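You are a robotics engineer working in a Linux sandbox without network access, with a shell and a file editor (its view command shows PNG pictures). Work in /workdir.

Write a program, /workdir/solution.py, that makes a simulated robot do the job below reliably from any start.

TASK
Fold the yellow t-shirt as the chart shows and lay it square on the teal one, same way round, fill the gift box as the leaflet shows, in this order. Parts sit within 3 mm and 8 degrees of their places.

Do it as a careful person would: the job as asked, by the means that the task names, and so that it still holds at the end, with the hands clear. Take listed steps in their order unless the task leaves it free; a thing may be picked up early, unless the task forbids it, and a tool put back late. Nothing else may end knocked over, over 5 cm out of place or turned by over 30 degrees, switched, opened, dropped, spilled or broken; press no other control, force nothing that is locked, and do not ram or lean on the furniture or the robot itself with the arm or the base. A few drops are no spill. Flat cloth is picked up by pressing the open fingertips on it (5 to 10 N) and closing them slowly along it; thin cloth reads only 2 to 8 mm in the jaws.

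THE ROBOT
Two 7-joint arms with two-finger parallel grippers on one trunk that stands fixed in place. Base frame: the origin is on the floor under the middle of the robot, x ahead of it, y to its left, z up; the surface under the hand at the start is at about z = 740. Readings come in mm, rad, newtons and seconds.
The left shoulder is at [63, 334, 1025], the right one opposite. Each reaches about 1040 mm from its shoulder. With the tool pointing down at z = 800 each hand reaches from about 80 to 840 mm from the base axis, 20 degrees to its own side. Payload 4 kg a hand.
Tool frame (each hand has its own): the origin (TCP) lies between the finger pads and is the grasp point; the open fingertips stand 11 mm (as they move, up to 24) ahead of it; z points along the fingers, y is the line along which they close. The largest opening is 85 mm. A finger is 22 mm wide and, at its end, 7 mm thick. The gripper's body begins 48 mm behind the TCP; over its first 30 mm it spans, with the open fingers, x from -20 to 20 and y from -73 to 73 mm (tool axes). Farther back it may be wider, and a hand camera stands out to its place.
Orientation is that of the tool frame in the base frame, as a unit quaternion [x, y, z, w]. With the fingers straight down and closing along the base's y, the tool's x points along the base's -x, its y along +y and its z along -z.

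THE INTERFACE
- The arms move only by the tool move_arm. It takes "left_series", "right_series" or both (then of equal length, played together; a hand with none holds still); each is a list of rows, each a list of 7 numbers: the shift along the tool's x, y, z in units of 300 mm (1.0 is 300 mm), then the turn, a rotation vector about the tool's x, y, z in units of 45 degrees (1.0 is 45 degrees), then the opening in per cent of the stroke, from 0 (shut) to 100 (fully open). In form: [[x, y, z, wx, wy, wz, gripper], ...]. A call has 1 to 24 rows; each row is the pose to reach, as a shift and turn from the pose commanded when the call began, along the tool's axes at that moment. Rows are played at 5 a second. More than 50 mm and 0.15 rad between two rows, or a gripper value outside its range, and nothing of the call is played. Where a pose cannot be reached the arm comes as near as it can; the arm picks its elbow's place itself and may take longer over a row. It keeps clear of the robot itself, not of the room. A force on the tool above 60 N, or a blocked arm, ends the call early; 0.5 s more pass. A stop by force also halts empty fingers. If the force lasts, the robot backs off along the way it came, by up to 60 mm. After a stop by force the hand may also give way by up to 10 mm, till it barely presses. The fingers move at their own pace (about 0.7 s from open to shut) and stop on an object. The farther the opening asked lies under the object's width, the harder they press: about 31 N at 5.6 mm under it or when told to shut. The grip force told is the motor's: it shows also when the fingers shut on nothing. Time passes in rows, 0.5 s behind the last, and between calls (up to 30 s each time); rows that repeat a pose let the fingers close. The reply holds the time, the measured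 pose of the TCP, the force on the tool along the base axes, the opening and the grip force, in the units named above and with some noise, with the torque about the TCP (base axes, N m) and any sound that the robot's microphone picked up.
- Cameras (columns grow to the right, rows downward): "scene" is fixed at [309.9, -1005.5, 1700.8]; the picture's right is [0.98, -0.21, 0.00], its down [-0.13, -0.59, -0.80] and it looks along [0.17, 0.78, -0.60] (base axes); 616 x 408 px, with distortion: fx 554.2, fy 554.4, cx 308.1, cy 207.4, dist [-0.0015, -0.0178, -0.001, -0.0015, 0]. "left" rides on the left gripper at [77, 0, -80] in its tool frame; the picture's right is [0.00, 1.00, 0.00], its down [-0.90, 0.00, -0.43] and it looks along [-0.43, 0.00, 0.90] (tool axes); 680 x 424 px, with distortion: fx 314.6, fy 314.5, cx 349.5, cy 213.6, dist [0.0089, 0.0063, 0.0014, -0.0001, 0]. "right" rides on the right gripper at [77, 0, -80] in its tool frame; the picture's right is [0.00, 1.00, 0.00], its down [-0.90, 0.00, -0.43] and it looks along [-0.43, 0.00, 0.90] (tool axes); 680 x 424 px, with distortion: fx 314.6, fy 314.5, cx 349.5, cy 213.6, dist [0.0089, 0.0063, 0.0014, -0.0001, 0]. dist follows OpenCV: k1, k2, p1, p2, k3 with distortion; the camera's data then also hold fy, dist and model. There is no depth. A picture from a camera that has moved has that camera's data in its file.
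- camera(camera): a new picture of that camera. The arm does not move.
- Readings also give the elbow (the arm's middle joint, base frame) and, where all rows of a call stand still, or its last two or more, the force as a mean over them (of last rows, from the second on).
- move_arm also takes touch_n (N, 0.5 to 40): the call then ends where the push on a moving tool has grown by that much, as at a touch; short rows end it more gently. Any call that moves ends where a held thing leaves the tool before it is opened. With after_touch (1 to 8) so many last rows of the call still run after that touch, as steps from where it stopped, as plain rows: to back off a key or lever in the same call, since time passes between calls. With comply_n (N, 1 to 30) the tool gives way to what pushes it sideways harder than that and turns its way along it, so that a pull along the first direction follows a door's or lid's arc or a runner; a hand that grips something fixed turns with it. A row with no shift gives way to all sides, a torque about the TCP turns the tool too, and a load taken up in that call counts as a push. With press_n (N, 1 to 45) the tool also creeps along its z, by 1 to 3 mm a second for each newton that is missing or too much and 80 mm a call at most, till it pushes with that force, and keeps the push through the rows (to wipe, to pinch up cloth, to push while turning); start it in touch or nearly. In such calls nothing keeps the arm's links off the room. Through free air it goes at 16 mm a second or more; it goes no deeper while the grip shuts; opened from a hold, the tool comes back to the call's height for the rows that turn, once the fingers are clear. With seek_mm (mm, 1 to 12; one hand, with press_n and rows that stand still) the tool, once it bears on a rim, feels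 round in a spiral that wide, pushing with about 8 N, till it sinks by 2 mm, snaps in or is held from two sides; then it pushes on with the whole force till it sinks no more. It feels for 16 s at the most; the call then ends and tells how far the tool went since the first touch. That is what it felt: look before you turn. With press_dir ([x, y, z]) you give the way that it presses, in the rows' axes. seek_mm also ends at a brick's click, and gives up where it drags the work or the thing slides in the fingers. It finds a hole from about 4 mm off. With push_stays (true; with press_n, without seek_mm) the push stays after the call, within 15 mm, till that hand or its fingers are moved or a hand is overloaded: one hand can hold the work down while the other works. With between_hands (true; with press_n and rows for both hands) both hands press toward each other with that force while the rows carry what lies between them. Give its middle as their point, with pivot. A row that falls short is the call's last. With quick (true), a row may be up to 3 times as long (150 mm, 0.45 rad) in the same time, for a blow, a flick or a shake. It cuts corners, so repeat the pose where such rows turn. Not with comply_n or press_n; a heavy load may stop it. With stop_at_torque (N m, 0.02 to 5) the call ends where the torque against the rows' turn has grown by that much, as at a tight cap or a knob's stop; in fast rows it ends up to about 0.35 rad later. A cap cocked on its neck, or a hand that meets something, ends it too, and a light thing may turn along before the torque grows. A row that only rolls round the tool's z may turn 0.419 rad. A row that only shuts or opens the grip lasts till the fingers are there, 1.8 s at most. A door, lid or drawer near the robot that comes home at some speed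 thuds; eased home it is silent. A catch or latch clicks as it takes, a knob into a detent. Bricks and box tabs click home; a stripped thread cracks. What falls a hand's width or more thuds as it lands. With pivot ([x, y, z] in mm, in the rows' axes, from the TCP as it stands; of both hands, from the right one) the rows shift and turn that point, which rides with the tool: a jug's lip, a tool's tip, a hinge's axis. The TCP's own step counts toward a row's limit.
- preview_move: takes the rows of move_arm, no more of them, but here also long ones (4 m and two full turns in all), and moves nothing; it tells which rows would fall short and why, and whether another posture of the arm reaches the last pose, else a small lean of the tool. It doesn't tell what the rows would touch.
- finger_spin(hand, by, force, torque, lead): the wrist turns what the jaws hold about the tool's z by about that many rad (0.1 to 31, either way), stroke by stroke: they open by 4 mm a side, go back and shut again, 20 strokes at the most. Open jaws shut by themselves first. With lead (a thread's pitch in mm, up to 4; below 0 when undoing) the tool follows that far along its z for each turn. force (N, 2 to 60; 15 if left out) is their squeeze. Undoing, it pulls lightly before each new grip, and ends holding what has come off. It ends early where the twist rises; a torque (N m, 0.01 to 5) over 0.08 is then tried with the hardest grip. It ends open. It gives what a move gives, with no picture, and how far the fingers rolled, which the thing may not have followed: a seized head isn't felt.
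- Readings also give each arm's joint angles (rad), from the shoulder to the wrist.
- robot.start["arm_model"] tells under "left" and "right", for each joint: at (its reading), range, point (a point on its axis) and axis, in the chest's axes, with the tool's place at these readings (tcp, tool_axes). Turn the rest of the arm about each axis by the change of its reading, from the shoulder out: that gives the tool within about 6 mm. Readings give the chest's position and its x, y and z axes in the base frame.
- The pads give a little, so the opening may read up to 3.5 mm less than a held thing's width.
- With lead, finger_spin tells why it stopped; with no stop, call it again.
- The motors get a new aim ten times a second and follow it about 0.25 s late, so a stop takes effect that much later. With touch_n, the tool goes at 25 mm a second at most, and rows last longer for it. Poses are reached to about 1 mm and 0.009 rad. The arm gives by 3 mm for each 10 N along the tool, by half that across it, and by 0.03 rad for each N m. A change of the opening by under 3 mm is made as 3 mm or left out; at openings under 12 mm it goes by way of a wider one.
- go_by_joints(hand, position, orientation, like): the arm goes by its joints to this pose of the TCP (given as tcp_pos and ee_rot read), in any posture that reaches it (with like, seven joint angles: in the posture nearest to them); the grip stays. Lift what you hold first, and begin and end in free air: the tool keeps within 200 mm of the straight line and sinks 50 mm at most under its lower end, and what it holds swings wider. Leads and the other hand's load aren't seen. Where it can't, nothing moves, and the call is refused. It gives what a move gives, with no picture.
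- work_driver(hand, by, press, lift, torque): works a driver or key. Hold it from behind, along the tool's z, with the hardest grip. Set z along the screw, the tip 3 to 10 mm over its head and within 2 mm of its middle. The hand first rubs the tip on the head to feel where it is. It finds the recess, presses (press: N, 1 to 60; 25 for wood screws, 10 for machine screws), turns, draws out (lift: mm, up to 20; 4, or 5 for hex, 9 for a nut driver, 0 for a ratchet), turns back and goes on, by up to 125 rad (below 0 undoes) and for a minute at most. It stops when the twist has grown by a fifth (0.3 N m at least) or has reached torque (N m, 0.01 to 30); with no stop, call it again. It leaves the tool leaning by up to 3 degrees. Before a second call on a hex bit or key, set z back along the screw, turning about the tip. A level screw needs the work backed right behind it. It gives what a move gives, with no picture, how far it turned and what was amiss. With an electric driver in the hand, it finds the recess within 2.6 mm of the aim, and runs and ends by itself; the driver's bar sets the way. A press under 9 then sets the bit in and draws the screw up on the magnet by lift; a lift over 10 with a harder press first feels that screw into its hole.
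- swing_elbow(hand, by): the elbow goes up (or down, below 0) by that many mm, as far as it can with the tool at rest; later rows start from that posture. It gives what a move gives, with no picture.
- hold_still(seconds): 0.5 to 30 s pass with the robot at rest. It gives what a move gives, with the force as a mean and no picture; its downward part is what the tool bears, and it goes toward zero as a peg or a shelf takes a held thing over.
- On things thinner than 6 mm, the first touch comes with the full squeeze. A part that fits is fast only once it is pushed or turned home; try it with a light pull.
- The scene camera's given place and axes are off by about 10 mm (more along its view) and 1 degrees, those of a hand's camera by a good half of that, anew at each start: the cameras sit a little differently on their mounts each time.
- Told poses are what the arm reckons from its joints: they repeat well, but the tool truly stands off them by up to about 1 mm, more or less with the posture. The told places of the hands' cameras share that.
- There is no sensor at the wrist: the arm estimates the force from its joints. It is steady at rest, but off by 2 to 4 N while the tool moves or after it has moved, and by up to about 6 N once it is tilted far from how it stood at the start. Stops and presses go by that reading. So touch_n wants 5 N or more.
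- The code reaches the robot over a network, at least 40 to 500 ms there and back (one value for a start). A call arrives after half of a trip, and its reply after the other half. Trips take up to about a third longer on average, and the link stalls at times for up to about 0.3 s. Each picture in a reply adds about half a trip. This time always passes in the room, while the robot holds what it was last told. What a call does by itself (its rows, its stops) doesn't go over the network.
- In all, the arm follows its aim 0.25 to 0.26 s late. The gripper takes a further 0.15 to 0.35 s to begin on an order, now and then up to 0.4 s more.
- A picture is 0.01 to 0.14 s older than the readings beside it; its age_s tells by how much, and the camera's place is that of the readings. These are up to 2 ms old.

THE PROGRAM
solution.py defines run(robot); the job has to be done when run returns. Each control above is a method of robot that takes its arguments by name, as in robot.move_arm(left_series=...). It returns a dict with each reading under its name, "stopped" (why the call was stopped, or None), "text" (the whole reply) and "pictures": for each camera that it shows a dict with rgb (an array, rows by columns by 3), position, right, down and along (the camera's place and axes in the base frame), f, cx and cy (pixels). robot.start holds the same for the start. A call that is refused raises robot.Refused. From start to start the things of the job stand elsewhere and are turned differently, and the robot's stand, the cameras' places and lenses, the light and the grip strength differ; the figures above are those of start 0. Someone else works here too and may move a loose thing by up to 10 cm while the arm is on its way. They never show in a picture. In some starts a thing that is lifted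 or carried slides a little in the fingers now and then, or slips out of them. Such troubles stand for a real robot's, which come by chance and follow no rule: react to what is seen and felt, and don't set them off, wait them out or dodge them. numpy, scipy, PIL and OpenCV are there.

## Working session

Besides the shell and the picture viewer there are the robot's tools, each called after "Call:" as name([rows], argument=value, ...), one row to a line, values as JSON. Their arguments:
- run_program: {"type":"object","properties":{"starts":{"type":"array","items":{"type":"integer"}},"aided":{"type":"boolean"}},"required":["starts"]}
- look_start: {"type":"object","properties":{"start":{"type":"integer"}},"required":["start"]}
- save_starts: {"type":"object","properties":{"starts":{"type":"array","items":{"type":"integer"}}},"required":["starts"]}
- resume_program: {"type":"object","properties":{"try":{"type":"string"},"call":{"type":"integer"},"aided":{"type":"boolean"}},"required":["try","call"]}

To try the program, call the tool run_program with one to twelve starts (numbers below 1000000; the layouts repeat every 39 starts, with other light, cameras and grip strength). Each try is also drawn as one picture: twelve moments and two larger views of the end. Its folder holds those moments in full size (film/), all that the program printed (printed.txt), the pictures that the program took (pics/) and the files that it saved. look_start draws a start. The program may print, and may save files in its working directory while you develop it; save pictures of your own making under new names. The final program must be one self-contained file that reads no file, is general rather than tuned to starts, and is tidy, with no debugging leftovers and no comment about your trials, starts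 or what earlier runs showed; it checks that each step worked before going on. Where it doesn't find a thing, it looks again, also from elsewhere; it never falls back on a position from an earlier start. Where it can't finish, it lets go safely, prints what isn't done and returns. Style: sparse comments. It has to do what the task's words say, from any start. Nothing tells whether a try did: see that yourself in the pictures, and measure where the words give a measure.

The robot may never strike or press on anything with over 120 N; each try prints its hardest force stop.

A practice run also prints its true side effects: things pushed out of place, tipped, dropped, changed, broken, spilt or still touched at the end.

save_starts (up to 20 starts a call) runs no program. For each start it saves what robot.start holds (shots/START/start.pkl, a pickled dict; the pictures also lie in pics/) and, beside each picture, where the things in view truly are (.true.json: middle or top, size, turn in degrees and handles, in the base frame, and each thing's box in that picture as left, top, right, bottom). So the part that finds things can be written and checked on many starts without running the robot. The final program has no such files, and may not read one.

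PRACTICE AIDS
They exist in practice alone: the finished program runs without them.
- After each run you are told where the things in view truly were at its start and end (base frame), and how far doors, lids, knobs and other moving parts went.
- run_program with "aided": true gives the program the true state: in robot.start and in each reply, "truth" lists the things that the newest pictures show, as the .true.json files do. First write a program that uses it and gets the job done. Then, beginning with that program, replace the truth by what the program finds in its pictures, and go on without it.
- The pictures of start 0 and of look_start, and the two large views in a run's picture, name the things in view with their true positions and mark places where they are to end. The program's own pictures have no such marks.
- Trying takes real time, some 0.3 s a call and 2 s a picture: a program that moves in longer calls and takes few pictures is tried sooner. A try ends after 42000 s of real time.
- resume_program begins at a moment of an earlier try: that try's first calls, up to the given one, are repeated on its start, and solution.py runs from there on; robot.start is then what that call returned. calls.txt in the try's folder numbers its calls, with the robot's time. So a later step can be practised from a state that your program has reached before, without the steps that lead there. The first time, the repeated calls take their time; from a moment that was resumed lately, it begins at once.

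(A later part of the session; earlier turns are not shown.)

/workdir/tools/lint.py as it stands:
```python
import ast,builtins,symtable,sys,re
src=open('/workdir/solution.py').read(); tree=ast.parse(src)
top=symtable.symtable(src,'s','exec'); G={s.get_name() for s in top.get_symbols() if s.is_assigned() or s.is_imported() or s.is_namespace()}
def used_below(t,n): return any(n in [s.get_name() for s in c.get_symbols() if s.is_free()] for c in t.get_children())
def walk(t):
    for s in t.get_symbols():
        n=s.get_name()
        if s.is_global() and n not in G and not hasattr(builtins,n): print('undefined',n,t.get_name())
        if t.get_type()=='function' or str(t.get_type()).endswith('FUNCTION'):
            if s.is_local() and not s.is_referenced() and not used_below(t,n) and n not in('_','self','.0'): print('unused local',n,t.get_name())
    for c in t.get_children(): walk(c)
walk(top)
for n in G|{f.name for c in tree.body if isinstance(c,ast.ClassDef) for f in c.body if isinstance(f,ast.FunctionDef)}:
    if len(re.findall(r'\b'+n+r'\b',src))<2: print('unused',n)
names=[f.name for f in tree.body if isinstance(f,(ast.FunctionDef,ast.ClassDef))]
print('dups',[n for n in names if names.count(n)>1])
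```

View /workdir/view/a.png

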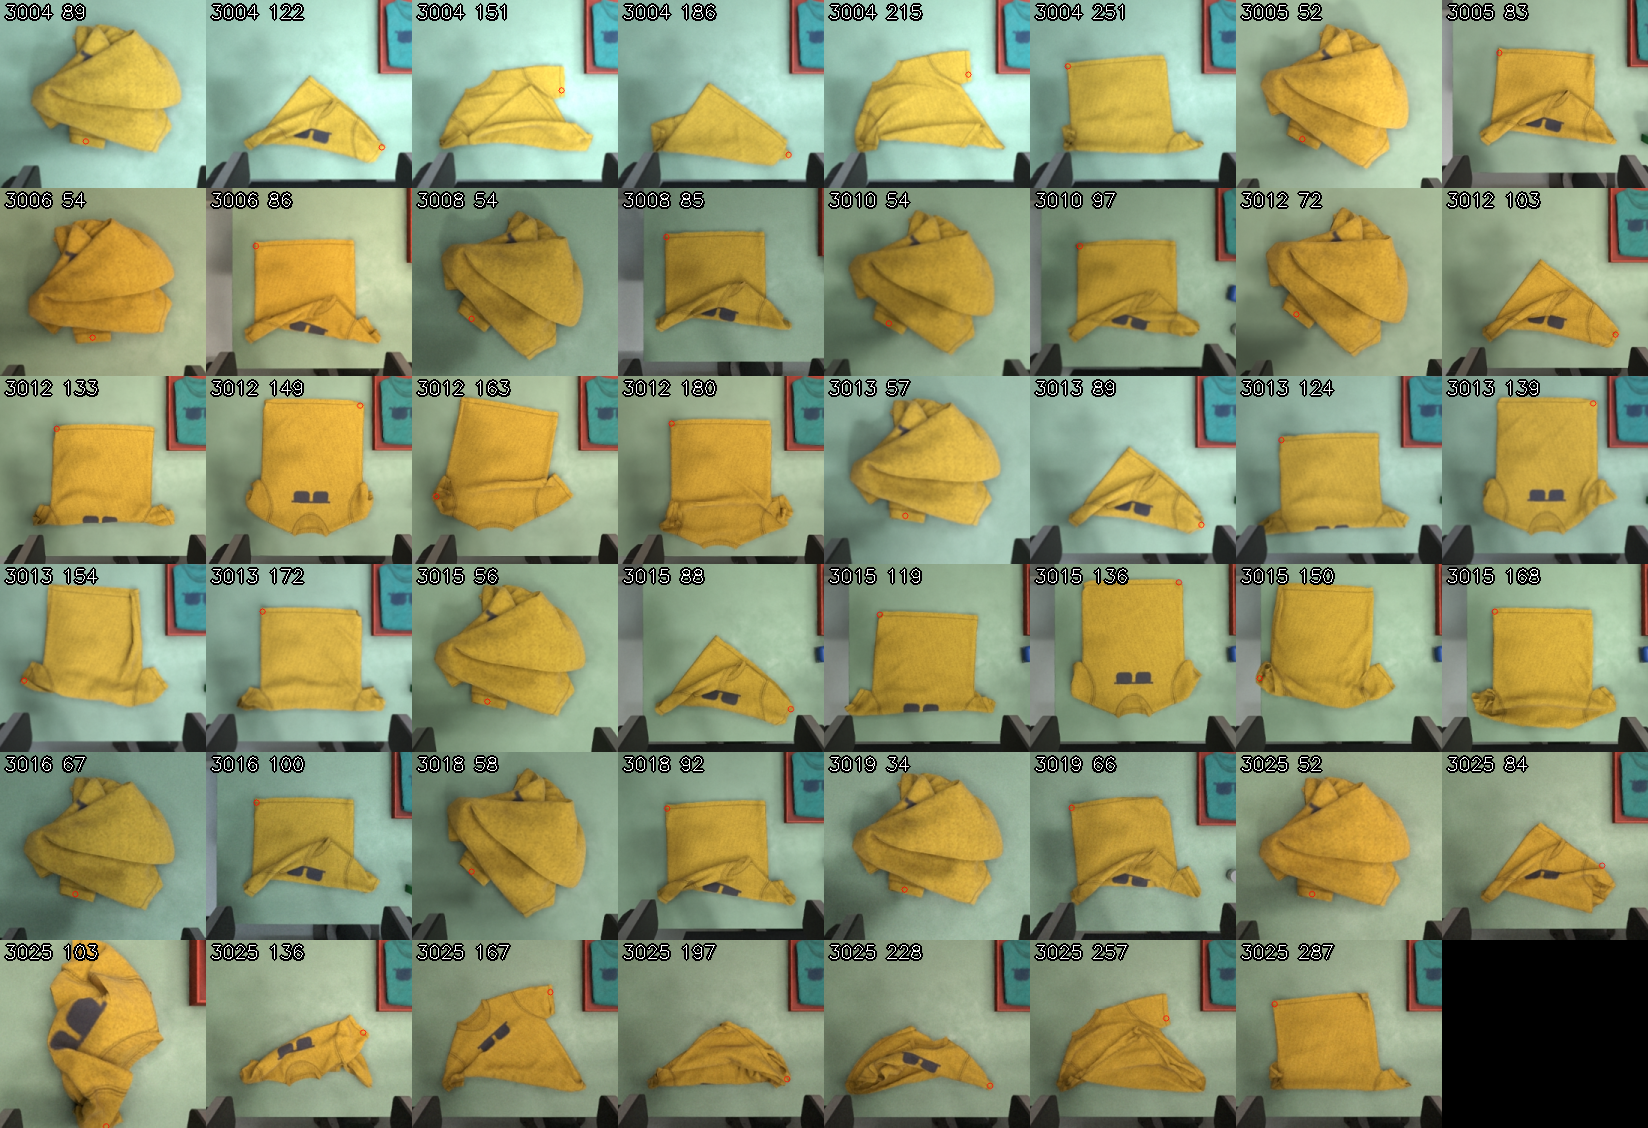

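```bash
cd /workdir && cat fin/[0-9]*.py > solution.py; python3 tools/lint.py | grep -v local; python3 -c "import solution"; rm -rf fin_061; cp -r fin fin_061; cp solution.py data/solution_061.py; df -h . | tail -1
```

```text
unused run
dups []
/dev/vda        252G  6.6G   75G   9% /
```

Call:
run_program(starts=[3008,3019,3003,3009,3020,3024,3026,3027,3031,3032,3037,3038])

```text
start 3008: the program ran to its end; ended at 562 s after 330 calls; force stops 0; side effects: none; picture: runs/061_start3008/film.png
truly, at the start (base frame, mm): yellow t-shirt middle [790.0, 206.0, 761.0], its own corners (two of the hem, then the upper outer ends) [[755.0, 217.0, 750.0], [783.0, 213.0, 741.0], [791.0, 150.0, 741.0], [743.0, 292.0, 741.0]], the middle of its top edge [842.0, 235.0, 743.0], 22% lying open; small glasses case middle [537.0, -241.0, 759.0], turned 75.0 degrees; strap tin middle [562.0, -63.0, 757.0], turned -29.0 degrees; lens mist bottle middle [569.0, -376.0, 783.0], turned -76.0 degrees; sun stick middle [598.0, -150.0, 771.0], turned 143.0 degrees; wipes box middle [636.0, 7.0, 770.0], turned -13.0 degrees; folded teal t-shirt middle [767.0, -225.0, 754.0], turned -90.0 degrees; gift box middle [770.0, -280.0, 754.0], turned -90.0 degrees
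truly, at the end (base frame, mm): yellow t-shirt middle [763.0, -233.0, 777.0], its own corners (two of the hem, then the upper outer ends) [[845.0, -198.0, 771.0], [852.0, -271.0, 771.0], [778.0, -279.0, 778.0], [770.0, -216.0, 782.0]], the middle of its top edge [881.0, -244.0, 766.0], 30% lying open; small glasses case middle [829.0, -387.0, 765.0], turned 90.0 degrees; strap tin middle [731.0, -361.0, 763.0], turned -27.0 degrees; lens mist bottle middle [730.0, -418.0, 789.0], turned -71.0 degrees; sun stick middle [673.0, -356.0, 777.0], turned -131.0 degrees; wipes box middle [673.0, -412.0, 776.0], turned -90.0 degrees; blue cloth middle [716.0, -542.0, 762.0], its own corners [[729.0, -595.0, 740.0], [828.0, -547.0, 740.0], [771.0, -596.0, 771.0], [680.0, -475.0, 740.0]], 20% lying open
Done.

start 3019: the program ran to its end; ended at 813 s after 456 calls; force stops 0; side effects: none; picture: runs/061_start3019/film.png
truly, at the start (base frame, mm): yellow t-shirt middle [570.0, 333.0, 761.0], its own corners (two of the hem, then the upper outer ends) [[534.0, 329.0, 751.0], [561.0, 336.0, 741.0], [593.0, 282.0, 741.0], [492.0, 393.0, 741.0]], the middle of its top edge [606.0, 381.0, 743.0], 22% lying open; small glasses case middle [481.0, 63.0, 759.0], turned -2.0 degrees; strap tin middle [380.0, -28.0, 757.0], turned -139.0 degrees; lens mist bottle middle [497.0, -281.0, 783.0], turned 100.0 degrees; sun stick middle [430.0, -297.0, 771.0], turned -106.0 degrees; wipes box middle [439.0, -121.0, 770.0], turned -151.0 degrees; gift box middle [670.0, -80.0, 754.0], turned -90.0 degrees; blue cloth middle [616.0, -342.0, 762.0], its own corners [[629.0, -395.0, 740.0], [728.0, -347.0, 740.0], [671.0, -396.0, 771.0], [580.0, -275.0,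 740.0]], 20% lying open; folded teal t-shirt middle [667.0, -25.0, 754.0], turned -90.0 degrees; gift box leaflet middle [901.0, -70.0, 873.0], turned -90.0 degrees
truly, at the end (base frame, mm): yellow t-shirt middle [657.0, -27.0, 777.0], its own corners (two of the hem, then the upper outer ends) [[752.0, 5.0, 770.0], [740.0, -82.0, 769.0], [697.0, 21.0, 783.0], [706.0, 66.0, 777.0]], the middle of its top edge [779.0, -36.0, 766.0], 28% lying open; small glasses case middle [728.0, -188.0, 765.0], turned -90.0 degrees; strap tin middle [631.0, -161.0, 763.0], turned 178.0 degrees; lens mist bottle middle [630.0, -218.0, 789.0], turned 94.0 degrees; sun stick middle [571.0, -156.0, 777.0], turned -21.0 degrees; wipes box middle [571.0, -212.0, 776.0], turned -90.0 degrees; blue cloth middle [616.0, -342.0, 762.0], its own corners [[629.0, -395.0, 740.0], [728.0, -347.0, 740.0], [671.0, -396.0, 771.0], [580.0, -275.0, 740.0]], 20% lying open
While spreading the shirt: the lower end of the hanging shirt could not be caught
Done.

start 3003: the program ran to its end; ended at 745 s after 389 calls; force stops 0; side effects: none; picture: runs/061_start3003/film.png
truly, at the start (base frame, mm): yellow t-shirt middle [623.0, 363.0, 761.0], its own corners (two of the hem, then the upper outer ends) [[588.0, 358.0, 751.0], [614.0, 366.0, 741.0], [649.0, 314.0, 741.0], [543.0, 419.0, 741.0]], the middle of its top edge [657.0, 413.0, 743.0], 22% lying open; small glasses case middle [489.0, 62.0, 759.0], turned 80.0 degrees; strap tin middle [408.0, -231.0, 757.0], turned 86.0 degrees; lens mist bottle middle [468.0, -32.0, 783.0], turned -149.0 degrees; sun stick middle [384.0, -60.0, 771.0], turned 2.0 degrees; wipes box middle [658.0, 183.0, 770.0],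 turned -71.0 degrees; gift box middle [720.0, -130.0, 754.0], turned -90.0 degrees; folded teal t-shirt middle [717.0, -75.0, 754.0], turned -90.0 degrees; blue cloth middle [666.0, -392.0, 762.0], its own corners [[679.0, -445.0, 740.0], [778.0, -397.0, 740.0], [721.0, -446.0, 771.0], [630.0, -325.0, 740.0]], 20% lying open
truly, at the end (base frame, mm): yellow t-shirt middle [709.0, -75.0, 778.0], its own corners (two of the hem, then the upper outer ends) [[796.0, -29.0, 773.0], [798.0, -123.0, 768.0], [761.0, -120.0, 777.0], [730.0, -29.0, 785.0]], the middle of its top edge [829.0, -75.0, 766.0], 29% lying open; small glasses case middle [779.0, -236.0, 765.0], turned 90.0 degrees; strap tin middle [680.0, -210.0, 763.0], turned 70.0 degrees; lens mist bottle middle [681.0, -267.0, 789.0], turned -157.0 degrees; sun stick middle [622.0, -205.0, 777.0], turned -25.0 degrees; wipes box middle [623.0, -262.0, 776.0], turned -90.0 degrees; blue cloth middle [666.0, -392.0, 762.0], its own corners [[679.0, -445.0, 740.0], [778.0, -397.0, 740.0], [721.0, -446.0, 771.0], [630.0, -325.0, 740.0]], 20% lying open
While filling the box: stopped in row 6 (right hand): the held thing left the tool; the commanded pose is now the measured one
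Done.

start 3009: the program ran to its end; ended at 762 s after 353 calls; force stops 0; side effects: none; picture: runs/061_start3009/film.png
truly, at the start (base frame, mm): yellow t-shirt middle [632.0, 272.0, 761.0], its own corners (two of the hem, then the upper outer ends) [[597.0, 283.0, 750.0], [625.0, 279.0, 741.0], [632.0, 216.0, 741.0], [585.0, 358.0, 741.0]], the middle of its top edge [684.0, 301.0, 743.0], 23% lying open; small glasses case middle [492.0, 129.0, 759.0], turned 25.0 degrees; strap tin middle [515.0, -291.0, 757.0], turned 128.0 degrees; lens mist bottle middle [477.0, -120.0, 783.0], turned 106.0 degrees; sun stick middle [674.0, 0.0, 771.0], turned -134.0 degrees; wipes box middle [491.0, -26.0, 770.0], turned 130.0 degrees; folded teal t-shirt middle [717.0, -175.0, 754.0], turned -90.0 degrees; gift box middle [720.0, -230.0, 754.0], turned -90.0 degrees
truly, at the end (base frame, mm): yellow t-shirt middle [700.0, -178.0, 777.0], its own corners (two of the hem, then the upper outer ends) [[799.0, -130.0, 777.0], [802.0, -210.0, 769.0], [705.0, -204.0, 776.0], [735.0, -163.0, 778.0]], the middle of its top edge [811.0, -178.0, 767.0], 27% lying open; small glasses case middle [778.0, -337.0, 765.0], turned -90.0 degrees; strap tin middle [681.0, -311.0, 763.0], turned 138.0 degrees; lens mist bottle middle [679.0, -368.0, 789.0], turned 65.0 degrees; sun stick middle [621.0, -306.0, 777.0], turned -20.0 degrees; wipes box middle [622.0, -363.0, 776.0], turned 90.0 degrees; blue cloth middle [666.0, -492.0, 762.0], its own corners [[679.0, -545.0, 740.0], [778.0, -497.0, 740.0], [721.0, -546.0, 771.0], [630.0, -425.0, 740.0]], 20% lying open
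While filling the box: stopped in row 2 (right hand): the held thing left the tool; the commanded pose is now the measured one
Done.

start 3020: the program ran to its end; ended at 771 s after 455 calls; force stops 0; side effects: none; picture: runs/061_start3020/film.png
truly, at the start (base frame, mm): yellow t-shirt middle [670.0, 432.0, 761.0], its own corners (two of the hem, then the upper outer ends) [[636.0, 442.0, 750.0], [663.0, 439.0, 741.0], [673.0, 376.0, 741.0], [621.0, 516.0, 741.0]], the middle of its top edge [722.0, 463.0, 743.0], 22% lying open; small glasses case middle [422.0, -51.0, 759.0], turned 120.0 degrees; strap tin middle [499.0, -333.0, 757.0], turned -8.0 degrees; lens mist bottle middle [471.0, -200.0, 783.0], turned -4.0 degrees; sun stick middle [355.0, -210.0, 771.0], turned -76.0 degrees; wipes box middle [551.0, 162.0, 770.0], turned 112.0 degrees; blue cloth middle [616.0, -342.0, 762.0], its own corners [[629.0, -395.0, 740.0], [728.0, -347.0, 740.0], [671.0, -396.0, 771.0], [580.0, -275.0, 740.0]], 20% lying open; gift box middle [670.0, -80.0, 754.0], turned -90.0 degrees; folded teal t-shirt middle [667.0, -25.0, 754.0], turned -90.0 degrees
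truly, at the end (base frame, mm): yellow t-shirt middle [651.0, -25.0, 777.0], its own corners (two of the hem, then the upper outer ends) [[732.0, 8.0, 770.0], [737.0, -121.0, 773.0], [665.0, -64.0, 770.0], [691.0, -24.0, 775.0]], the middle of its top edge [771.0, -28.0, 766.0], 29% lying open; small glasses case middle [728.0, -187.0, 765.0], turned 90.0 degrees; strap tin middle [630.0, -162.0, 763.0], turned -8.0 degrees; lens mist bottle middle [630.0, -218.0, 789.0], turned -22.0 degrees; sun stick middle [572.0, -156.0, 777.0], turned -8.0 degrees; wipes box middle [572.0, -212.0, 776.0], turned 90.0 degrees; blue cloth middle [616.0, -342.0, 762.0], its own corners [[629.0, -395.0, 740.0], [728.0, -347.0, 740.0], [671.0, -396.0, 771.0], [580.0, -275.0, 740.0]], 20% lying open
While filling the box: stopped in row 6 (right hand): the held thing left the tool; the commanded pose is now the measured one
Done.

start 3024: the program ran to its end; ended at 512 s after 320 calls; force stops 0; side effects: none; picture: runs/061_start3024/film.png
truly, at the start (base frame, mm): yellow t-shirt middle [587.0, 306.0, 761.0], its own corners (two of the hem, then the upper outer ends) [[554.0, 293.0, 750.0], [577.0, 307.0, 741.0], [623.0, 263.0, 741.0], [497.0, 344.0, 741.0]], the middle of its top edge [610.0, 362.0, 743.0], 22% lying open; small glasses case middle [356.0, -42.0, 759.0], turned 140.0 degrees; strap tin middle [431.0, -241.0, 757.0], turned 163.0 degrees; lens mist bottle middle [364.0, -307.0, 783.0], turned 71.0 degrees; sun stick middle [476.0, -313.0, 771.0], turned -82.0 degrees; wipes box middle [510.0, 90.0, 770.0], turned 83.0 degrees; blue cloth middle [616.0, -392.0, 762.0], its own corners [[629.0, -445.0, 740.0], [728.0, -397.0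, 740.0], [671.0, -446.0, 771.0], [580.0, -325.0, 740.0]], 20% lying open; gift box middle [670.0, -130.0, 754.0], turned -90.0 degrees; folded teal t-shirt middle [667.0, -75.0, 754.0], turned -90.0 degrees
truly, at the end (base frame, mm): yellow t-shirt middle [654.0, -78.0, 778.0], its own corners (two of the hem, then the upper outer ends) [[730.0, -43.0, 767.0], [752.0, -149.0, 773.0], [661.0, -107.0, 771.0], [657.0, -36.0, 776.0]], the middle of its top edge [774.0, -93.0, 766.0], 28% lying open; small glasses case middle [729.0, -237.0, 765.0], turned 90.0 degrees; strap tin middle [631.0, -211.0, 763.0], turned 165.0 degrees; lens mist bottle middle [630.0, -269.0, 789.0], turned 67.0 degrees; sun stick middle [572.0, -206.0, 777.0], turned 5.0 degrees; wipes box middle [572.0, -263.0, 776.0], turned 90.0 degrees; blue cloth middle [616.0, -392.0, 762.0], its own corners [[629.0, -445.0, 740.0], [728.0, -397.0, 740.0], [671.0, -446.0, 771.0], [580.0, -325.0, 740.0]], 20% lying open
Done.

start 3026: the program ran to its end; ended at 862 s after 505 calls; force stops 0; side effects: none; picture: runs/061_start3026/film.png
truly, at the start (base frame, mm): yellow t-shirt middle [669.0, 393.0, 761.0], its own corners (two of the hem, then the upper outer ends) [[633.0, 396.0, 750.0], [660.0, 398.0, 741.0], [682.0, 339.0, 741.0], [604.0, 466.0, 741.0]], the middle of its top edge [713.0, 433.0, 743.0], 23% lying open; small glasses case middle [502.0, -89.0, 759.0], turned 27.0 degrees; strap tin middle [489.0, 77.0, 757.0], turned 13.0 degrees; lens mist bottle middle [565.0, -292.0, 783.0], turned -86.0 degrees; sun stick middle [480.0, -221.0, 771.0], turned 31.0 degrees; wipes box middle [758.0, 152.0, 770.0], turned -126.0 degrees; blue cloth middle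 [716.0, -342.0, 762.0], its own corners [[729.0, -395.0, 740.0], [828.0, -347.0, 740.0], [771.0, -396.0, 771.0], [680.0, -275.0, 740.0]], 20% lying open; gift box middle [770.0, -80.0, 754.0], turned -90.0 degrees; folded teal t-shirt middle [767.0, -25.0, 754.0], turned -90.0 degrees
truly, at the end (base frame, mm): yellow t-shirt middle [756.0, -30.0, 777.0], its own corners (two of the hem, then the upper outer ends) [[844.0, 10.0, 774.0], [841.0, -80.0, 770.0], [789.0, -81.0, 774.0], [823.0, 55.0, 769.0]], the middle of its top edge [873.0, -58.0, 766.0], 28% lying open; small glasses case middle [829.0, -187.0, 765.0], turned -90.0 degrees; strap tin middle [732.0, -161.0, 763.0], turned -27.0 degrees; lens mist bottle middle [731.0, -218.0, 789.0], turned -90.0 degrees; sun stick middle [674.0, -156.0, 777.0], turned 107.0 degrees; wipes box middle [673.0, -211.0, 776.0], turned -90.0 degrees
While clearing the table: stopped in row 4 (right hand): the held thing left the tool; the commanded pose is now the measured one
While filling the box: stopped in row 5 (right hand): the held thing left the tool; the commanded pose is now the measured one
Done.

start 3027: the program ran to its end; ended at 776 s after 421 calls; force stops 0; side effects: none; picture: runs/061_start3027/film.png
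truly, at the start (base frame, mm): yellow t-shirt middle [782.0, 255.0, 761.0], its own corners (two of the hem, then the upper outer ends) [[749.0, 242.0, 750.0], [772.0, 256.0, 741.0], [817.0, 212.0, 741.0], [692.0, 294.0, 741.0]], the middle of its top edge [805.0, 311.0, 743.0], 23% lying open; small glasses case middle [546.0, -78.0, 759.0], turned -160.0 degrees; strap tin middle [542.0, -239.0, 757.0], turned -157.0 degrees; lens mist bottle middle [462.0, -237.0, 783.0], turned -5.0 degrees; sun stick middle [593.0, -393.0, 771.0], turned -119.0 degrees; wipes box middle [589.0, 152.0, 770.0], turned 118.0 degrees; gift box middle [770.0, -180.0, 754.0], turned -90.0 degrees; folded teal t-shirt middle [767.0, -125.0, 754.0], turned -90.0 degrees; blue cloth middle [716.0, -442.0, 762.0], its own corners [[729.0, -495.0, 740.0], [828.0, -447.0, 740.0], [771.0, -496.0, 771.0], [680.0, -375.0, 740.0]], 20% lying open
truly, at the end (base frame, mm): yellow t-shirt middle [752.0, -126.0, 777.0], its own corners (two of the hem, then the upper outer ends) [[831.0, -93.0, 768.0], [832.0, -155.0, 773.0], [753.0, -161.0, 774.0], [800.0, -103.0, 781.0]], the middle of its top edge [871.0, -128.0, 766.0], 29% lying open; small glasses case middle [829.0, -288.0, 765.0], turned 90.0 degrees; strap tin middle [732.0, -263.0, 763.0], turned -170.0 degrees; lens mist bottle middle [731.0, -319.0, 789.0], turned 100.0 degrees; sun stick middle [673.0, -257.0, 777.0], turned -22.0 degrees; wipes box middle [675.0, -314.0, 776.0], turned 90.0 degrees; blue cloth middle [716.0, -442.0, 762.0], its own corners [[729.0, -495.0, 740.0], [828.0, -447.0, 740.0], [771.0, -496.0, 771.0], [680.0, -375.0, 740.0]], 20% lying open
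While filling the box: the strap tin did not go into its pocket
While filling the box: stopped in row 6 (right hand): the held thing left the tool; the commanded pose is now the measured one
While filling the box: the wipes box did not go into its pocket
Done.

start 3031: the program ran to its end; ended at 735 s after 405 calls; force stops 0; side effects: none; picture: runs/061_start3031/film.png
truly, at the start (base frame, mm): yellow t-shirt middle [715.0, 341.0, 761.0], its own corners (two of the hem, then the upper outer ends) [[682.0, 327.0, 750.0], [705.0, 341.0, 741.0], [751.0, 298.0, 741.0], [625.0, 378.0, 741.0]], the middle of its top edge [738.0, 396.0, 743.0], 23% lying open; small glasses case middle [619.0, 99.0, 759.0], turned -56.0 degrees; strap tin middle [563.0, -41.0, 757.0], turned -168.0 degrees; lens mist bottle middle [585.0, -296.0, 783.0], turned 39.0 degrees; sun stick middle [577.0, -170.0, 771.0], turned 20.0 degrees; wipes box middle [472.0, 90.0, 770.0], turned -32.0 degrees; folded teal t-shirt middle [767.0, -125.0, 754.0], turned -90.0 degrees
truly, at the end (base frame, mm): yellow t-shirt middle [759.0, -127.0, 777.0], its own corners (two of the hem, then the upper outer ends) [[839.0, -92.0, 770.0], [838.0, -162.0, 769.0], [787.0, -173.0, 781.0], [772.0, -135.0, 780.0]], the middle of its top edge [884.0, -123.0, 764.0], 30% lying open; small glasses case middle [828.0, -287.0, 765.0], turned -90.0 degrees; strap tin middle [730.0, -261.0, 763.0], turned 162.0 degrees; lens mist bottle middle [730.0, -318.0, 789.0], turned 35.0 degrees; sun stick middle [672.0, -256.0, 777.0], turned 93.0 degrees; wipes box middle [672.0, -312.0, 776.0], turned -90.0 degrees; blue cloth middle [716.0, -442.0, 762.0], its own corners [[729.0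, -495.0, 740.0], [828.0, -447.0, 740.0], [771.0, -496.0, 771.0], [680.0, -375.0, 740.0]], 20% lying open
Done.

start 3032: the program ran to its end; ended at 2441 s after 1268 calls; force stops 1, the hardest at 60 N; side effects: gb box was pushed out of place; picture: runs/061_start3032/film.png
truly, at the start (base frame, mm): yellow t-shirt middle [695.0, 474.0, 761.0], its own corners (two of the hem, then the upper outer ends) [[660.0, 463.0, 751.0], [685.0, 475.0, 741.0], [727.0, 428.0, 741.0], [608.0, 519.0, 741.0]], the middle of its top edge [722.0, 527.0, 743.0], 22% lying open; small glasses case middle [542.0, 70.0, 759.0], turned 2.0 degrees; strap tin middle [495.0, -226.0, 757.0], turned 71.0 degrees; lens mist bottle middle [533.0, -100.0, 783.0], turned 115.0 degrees; sun stick middle [453.0, 13.0, 771.0], turned -19.0 degrees; wipes box middle [535.0, 233.0, 770.0], turned 14.0 degrees; gift box middle [720.0, -30.0, 754.0], turned -90.0 degrees; folded teal t-shirt middle [717.0, 25.0, 754.0], turned -90.0 degrees; blue cloth middle [666.0, -292.0, 762.0], its own corners [[679.0, -345.0, 740.0], [778.0, -297.0, 740.0], [721.0, -346.0, 771.0], [630.0, -225.0, 740.0]], 20% lying open
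truly, at the end (base frame, mm): yellow t-shirt middle [590.0, 375.0, 782.0], its own corners (two of the hem, then the upper outer ends) [[650.0, 509.0, 742.0], [559.0, 388.0, 767.0], [411.0, 376.0, 754.0], [628.0, 463.0, 754.0]], the middle of its top edge [635.0, 326.0, 821.0], 28% lying open; small glasses case middle [411.0, -347.0, 759.0], turned -92.0 degrees; strap tin middle [495.0, -226.0, 757.0], turned 71.0 degrees; lens mist bottle middle [533.0, -100.0, 783.0], turned 115.0 degrees; sun stick middle [531.0, -310.0, 771.0], turned -58.0 degrees; wipes box middle [440.0, -90.0, 770.0], turned 82.0 degrees
While spreading the shirt: stopped in row 4 (right hand): the held thing left the tool; the commanded pose is now the measured one
While folding the shirt: the shirt cannot be reached where it lies
While spreading the shirt: a pose was out of reach
While spreading the shirt: stopped in row 3 (left hand): the held thing left the tool; the commanded pose is now the measured one
While spreading the shirt: a pose was out of reach
While spreading the shirt: stopped in row 3 (left hand): the held thing left the tool; the commanded pose is now the measured one
While spreading the shirt: a pose was out of reach
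While spreading the shirt: stopped in row 3 (left hand): the force on the tool passed its limit at 60 N (the readings are from after the stop); the commanded pose is now the measured one
While spreading the shirt: stopped in row 6 (left hand): the held thing left the tool; the commanded pose is now the measured one
While spreading the shirt: a pose was out of reach
While spreading the shirt: a pose was out of reach
While spreading the shirt: a pose was out of reach
While spreading the shirt: a pose was out of reach
While spreading the shirt: the lower end of the hanging shirt could not be caught
While spreading the shirt: a pose was out of reach
While spreading the shirt: the lower end of the hanging shirt could not be caught
While spreading the shirt: a pose was out of reach
While spreading the shirt: the lower end of the hanging shirt could not be caught
While folding the shirt: the shirt could not be spread out
While spreading the shirt: a pose was out of reach
While spreading the shirt: the shirt is not where it was seen
While spreading the shirt: the shirt is not where it was seen
While spreading the shirt: the shirt is not where it was seen
While spreading the shirt: the shirt is not where it was seen
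While spreading the shirt: a pose was out of reach
While spreading the shirt: stopped in row 11 (right hand): the held thing left the tool; the commanded pose is now the measured one
While spreading the shirt: the lower end of the hanging shirt could not be caught
While spreading the shirt: a pose was out of reach
While folding the shirt: the shirt could not be spread out
Stopped: the shirt could not be folded
Not done: the shirt is not folded neatly on the teal one; the glasses case is not in its pocket; the strap tin is not in its pocket; the mist bottle is not in its pocket; the wipes box is not in its pocket; the sun stick is not in its pocket

start 3037: the program ran to its end; ended at 1409 s after 682 calls; force stops 0; side effects: none; picture: runs/061_start3037/film.png
truly, at the start (base frame, mm): yellow t-shirt middle [762.0, 335.0, 761.0], its own corners (two of the hem, then the upper outer ends) [[727.0, 324.0, 750.0], [752.0, 336.0, 741.0], [793.0, 289.0, 741.0], [675.0, 380.0, 741.0]], the middle of its top edge [789.0, 388.0, 743.0], 23% lying open; small glasses case middle [558.0, 91.0, 759.0], turned 93.0 degrees; strap tin middle [588.0, -307.0, 757.0], turned 15.0 degrees; lens mist bottle middle [538.0, -14.0, 783.0], turned 35.0 degrees; sun stick middle [716.0, 52.0, 771.0], turned -106.0 degrees; wipes box middle [443.0, -248.0, 770.0], turned 7.0 degrees; gift box middle [770.0, -180.0, 754.0], turned -90.0 degrees; folded teal t-shirt middle [767.0, -125.0, 754.0], turned -90.0 degrees; blue cloth middle [716.0, -442.0, 762.0], its own corners [[729.0, -495.0, 740.0], [828.0, -447.0, 740.0], [771.0, -496.0, 771.0], [680.0, -375.0, 740.0]], 20% lying open
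truly, at the end (base frame, mm): yellow t-shirt middle [751.0, -129.0, 778.0], its own corners (two of the hem, then the upper outer ends) [[839.0, -85.0, 780.0], [852.0, -190.0, 773.0], [750.0, -160.0, 773.0], [804.0, -55.0, 780.0]], the middle of its top edge [863.0, -146.0, 771.0], 26% lying open; small glasses case middle [828.0, -288.0, 765.0], turned 90.0 degrees; strap tin middle [730.0, -260.0, 763.0], turned 12.0 degrees; lens mist bottle middle [730.0, -318.0, 789.0], turned 2.0 degrees; sun stick middle [672.0, -255.0, 777.0], turned 1.0 degrees; wipes box middle [672.0, -312.0, 776.0], turned -89.0 degrees; blue cloth middle [716.0, -442.0, 762.0], its own corners [[729.0, -495.0, 740.0], [828.0, -447.0, 740.0], [771.0, -496.0, 771.0], [680.0, -375.0, 740.0]], 20% lying open
Done.

start 3038: the program ran to its end; ended at 566 s after 332 calls; force stops 0; side effects: none; picture: runs/061_start3038/film.png
truly, at the start (base frame, mm): yellow t-shirt middle [692.0, 185.0, 761.0], its own corners (two of the hem, then the upper outer ends) [[657.0, 185.0, 750.0], [684.0, 190.0, 741.0], [710.0, 132.0, 741.0], [622.0, 254.0, 741.0]], the middle of its top edge [734.0, 229.0, 743.0], 22% lying open; small glasses case middle [432.0, -98.0, 759.0], turned 173.0 degrees; strap tin middle [462.0, -217.0, 757.0], turned 2.0 degrees; lens mist bottle middle [554.0, 11.0, 783.0], turned 62.0 degrees; sun stick middle [402.0, -246.0, 771.0], turned 160.0 degrees; wipes box middle [460.0, -315.0, 770.0], turned -124.0 degrees; gift box middle [670.0, -280.0, 754.0], turned -90.0 degrees; folded teal t-shirt middle [667.0, -225.0, 754.0], turned -90.0 degrees; blue cloth middle [616.0, -542.0, 762.0], its own corners [[629.0, -595.0, 740.0], [728.0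, -547.0, 740.0], [671.0, -596.0, 771.0], [580.0, -475.0, 740.0]], 20% lying open
truly, at the end (base frame, mm): yellow t-shirt middle [654.0, -232.0, 777.0], its own corners (two of the hem, then the upper outer ends) [[738.0, -187.0, 771.0], [757.0, -291.0, 772.0], [688.0, -268.0, 775.0], [651.0, -218.0, 784.0]], the middle of its top edge [772.0, -245.0, 766.0], 29% lying open; small glasses case middle [729.0, -388.0, 765.0], turned 90.0 degrees; strap tin middle [630.0, -362.0, 763.0], turned -29.0 degrees; lens mist bottle middle [630.0, -420.0, 789.0], turned 27.0 degrees; sun stick middle [573.0, -357.0, 777.0], turned -124.0 degrees; wipes box middle [572.0, -413.0, 776.0], turned -90.0 degrees; blue cloth middle [616.0, -542.0, 762.0], its own corners [[629.0, -595.0, 740.0], [728.0, -547.0, 740.0], [671.0, -596.0, 771.0], [580.0, -475.0, 740.0]], 20% lying open
Done.
```

```bash
cd /workdir; ls; ls tries | tail -30; wc -l solution.py fin/*.py
```

```text
build.sh
data
fin
fin_034
fin_046
fin_049
fin_054
fin_060
fin_061
mk.sh
pics
runs
shots
solution.py
src
start0
tools
view
  1673 solution.py
   166 fin/1_geometry.py
   146 fin/2_vision.py
   237 fin/3_things.py
   104 fin/4_arms.py
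   361 fin/5_bench.py
    92 fin/6_shirt.py
   272 fin/7_unfold.py
   171 fin/8_fold.py
   124 fin/9_run.py
  3346 totalls: cannot access 'tries': No such file or directory
```

```bash
cd /workdir; ls runs | tail -30; cat runs/061_start3032/printed.txt | head -80; rm -f view/a.png; python3 tools/final2.py 061
```

```text
054_start1052
055_start1040
056_start1040
057_start1040
058_start1040
059_start1040
060_start3004
060_start3005
060_start3006
060_start3008
060_start3010
060_start3012
060_start3013
060_start3015
060_start3016
060_start3018
060_start3019
060_start3025
061_start3003
061_start3008
061_start3009
061_start3019
061_start3020
061_start3024
061_start3026
061_start3027
061_start3031
061_start3032
061_start3037
061_start3038
While spreading the shirt: stopped in row 4 (right hand): the held thing left the tool; the commanded pose is now the measured one
While folding the shirt: the shirt cannot be reached where it lies
While spreading the shirt: a pose was out of reach
While spreading the shirt: stopped in row 3 (left hand): the held thing left the tool; the commanded pose is now the measured one
While spreading the shirt: a pose was out of reach
While spreading the shirt: stopped in row 3 (left hand): the held thing left the tool; the commanded pose is now the measured one
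While spreading the shirt: a pose was out of reach
While spreading the shirt: stopped in row 3 (left hand): the force on the tool passed its limit at 60 N (the readings are from after the stop); the commanded pose is now the measured one
While spreading the shirt: stopped in row 6 (left hand): the held thing left the tool; the commanded pose is now the measured one
While spreading the shirt: a pose was out of reach
While spreading the shirt: a pose was out of reach
While spreading the shirt: a pose was out of reach
While spreading the shirt: a pose was out of reach
While spreading the shirt: the lower end of the hanging shirt could not be caught
While spreading the shirt: a pose was out of reach
While spreading the shirt: the lower end of the hanging shirt could not be caught
While spreading the shirt: a pose was out of reach
While spreading the shirt: the lower end of the hanging shirt could not be caught
While folding the shirt: the shirt could not be spread out
While spreading the shirt: a pose was out of reach
While spreading the shirt: the shirt is not where it was seen
While spreading the shirt: the shirt is not where it was seen
While spreading the shirt: the shirt is not where it was seen
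While spreading the shirt: the shirt is not where it was seen
While spreading the shirt: a pose was out of reach
While spreading the shirt: stopped in row 11 (right hand): the held thing left the tool; the commanded pose is now the measured one
While spreading the shirt: the lower end of the hanging shirt could not be caught
While spreading the shirt: a pose was out of reach
While folding the shirt: the shirt could not be spread out
Stopped: the shirt could not be folded
Not done: the shirt is not folded neatly on the teal one; the glasses case is not in its pocket; the strap tin is not in its pocket; the mist bottle is not in its pocket; the wipes box is not in its pocket; the sun stick is not in its pocket
061_start3003 1 L [82, 87, 92, 96, 94] R [-85, -87, -90, -96, -95] near [-113, -115, -109] far [100, 103, 103] box [-115.  -97.] [110.  97.] size [225. 194.] over 5.0
061_start3008 1 L [83, 80, 82, 88, 86] R [-91, -101, -103, -110, -116] near [-104, -110, -109] far [108, 109, 105] box [-110. -117.] [123.  89.] size [233. 206.] over 22.5
061_start3009 1 L [78, 84, 87, 92, 93] R [-85, -90, -96, -100, -99] near [-118, -120, -117] far [87, 87, 92] box [-120. -100.] [100.  93.] size [220. 193.] over 14.5
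061_start3019 1 L [82, 79, 84, 84, 76] R [-84, -91, -98, -101, -101] near [-109, -116, -116] far [91, 104, 102] box [-118. -101.] [111.  97.] size [229. 198.] over 9.0
061_start3020 2 L [92, 92, 94, 97, 89] R [-91, -98, -99, -99, -89] near [-120, -123, -117] far [94, 95, 97] box [-124.  -99.] [108.  99.] size [232. 198.] over 9.5
061_start3024 1 L [84, 85, 85, 85, 83] R [-88, -95, -100, -103, -102] near [-113, -119, -111] far [102, 101, 100] box [-119. -103.] [113.  86.] size [232. 189.] over 8.5
061_start3026 1 L [82, 80, 88, 92, 65] R [-81, -92, -100, -106, -109] near [-109, -115, -117] far [61, 108, 98] box [-117. -110.] [114.  92.] size [231. 202.] over 15.5
061_start3027 1 L [88, 93, 98, 101, 98] R [-82, -84, -92, -99, -99] near [-114, -119, -117] far [101, 97, 92] box [-119.  -99.] [113. 101.] size [232. 200.] over 11.0
061_start3031 1 L [91, 96, 99, 97, 95] R [-87, -86, -90, -98, -97] near [-109, -113, -107] far [106, 109, 107] box [-113.  -99.] [114.  99.] size [227. 198.] over 9.0
061_start3032 none
061_start3037 1 L [84, 83, 82, 83, 72] R [-79, -84, -97, -102, -98] near [-113, -120, -119] far [78, 88, 90] box [-120. -103.] [104.  87.] size [224. 190.] over 10.5
061_start3038 1 L [85, 81, 85, 87, 81] R [-95, -101, -106, -110, -110] near [-114, -120, -116] far [92, 98, 99] box [-121. -111.] [109.  88.] size [230. 199.] over 16.5
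```

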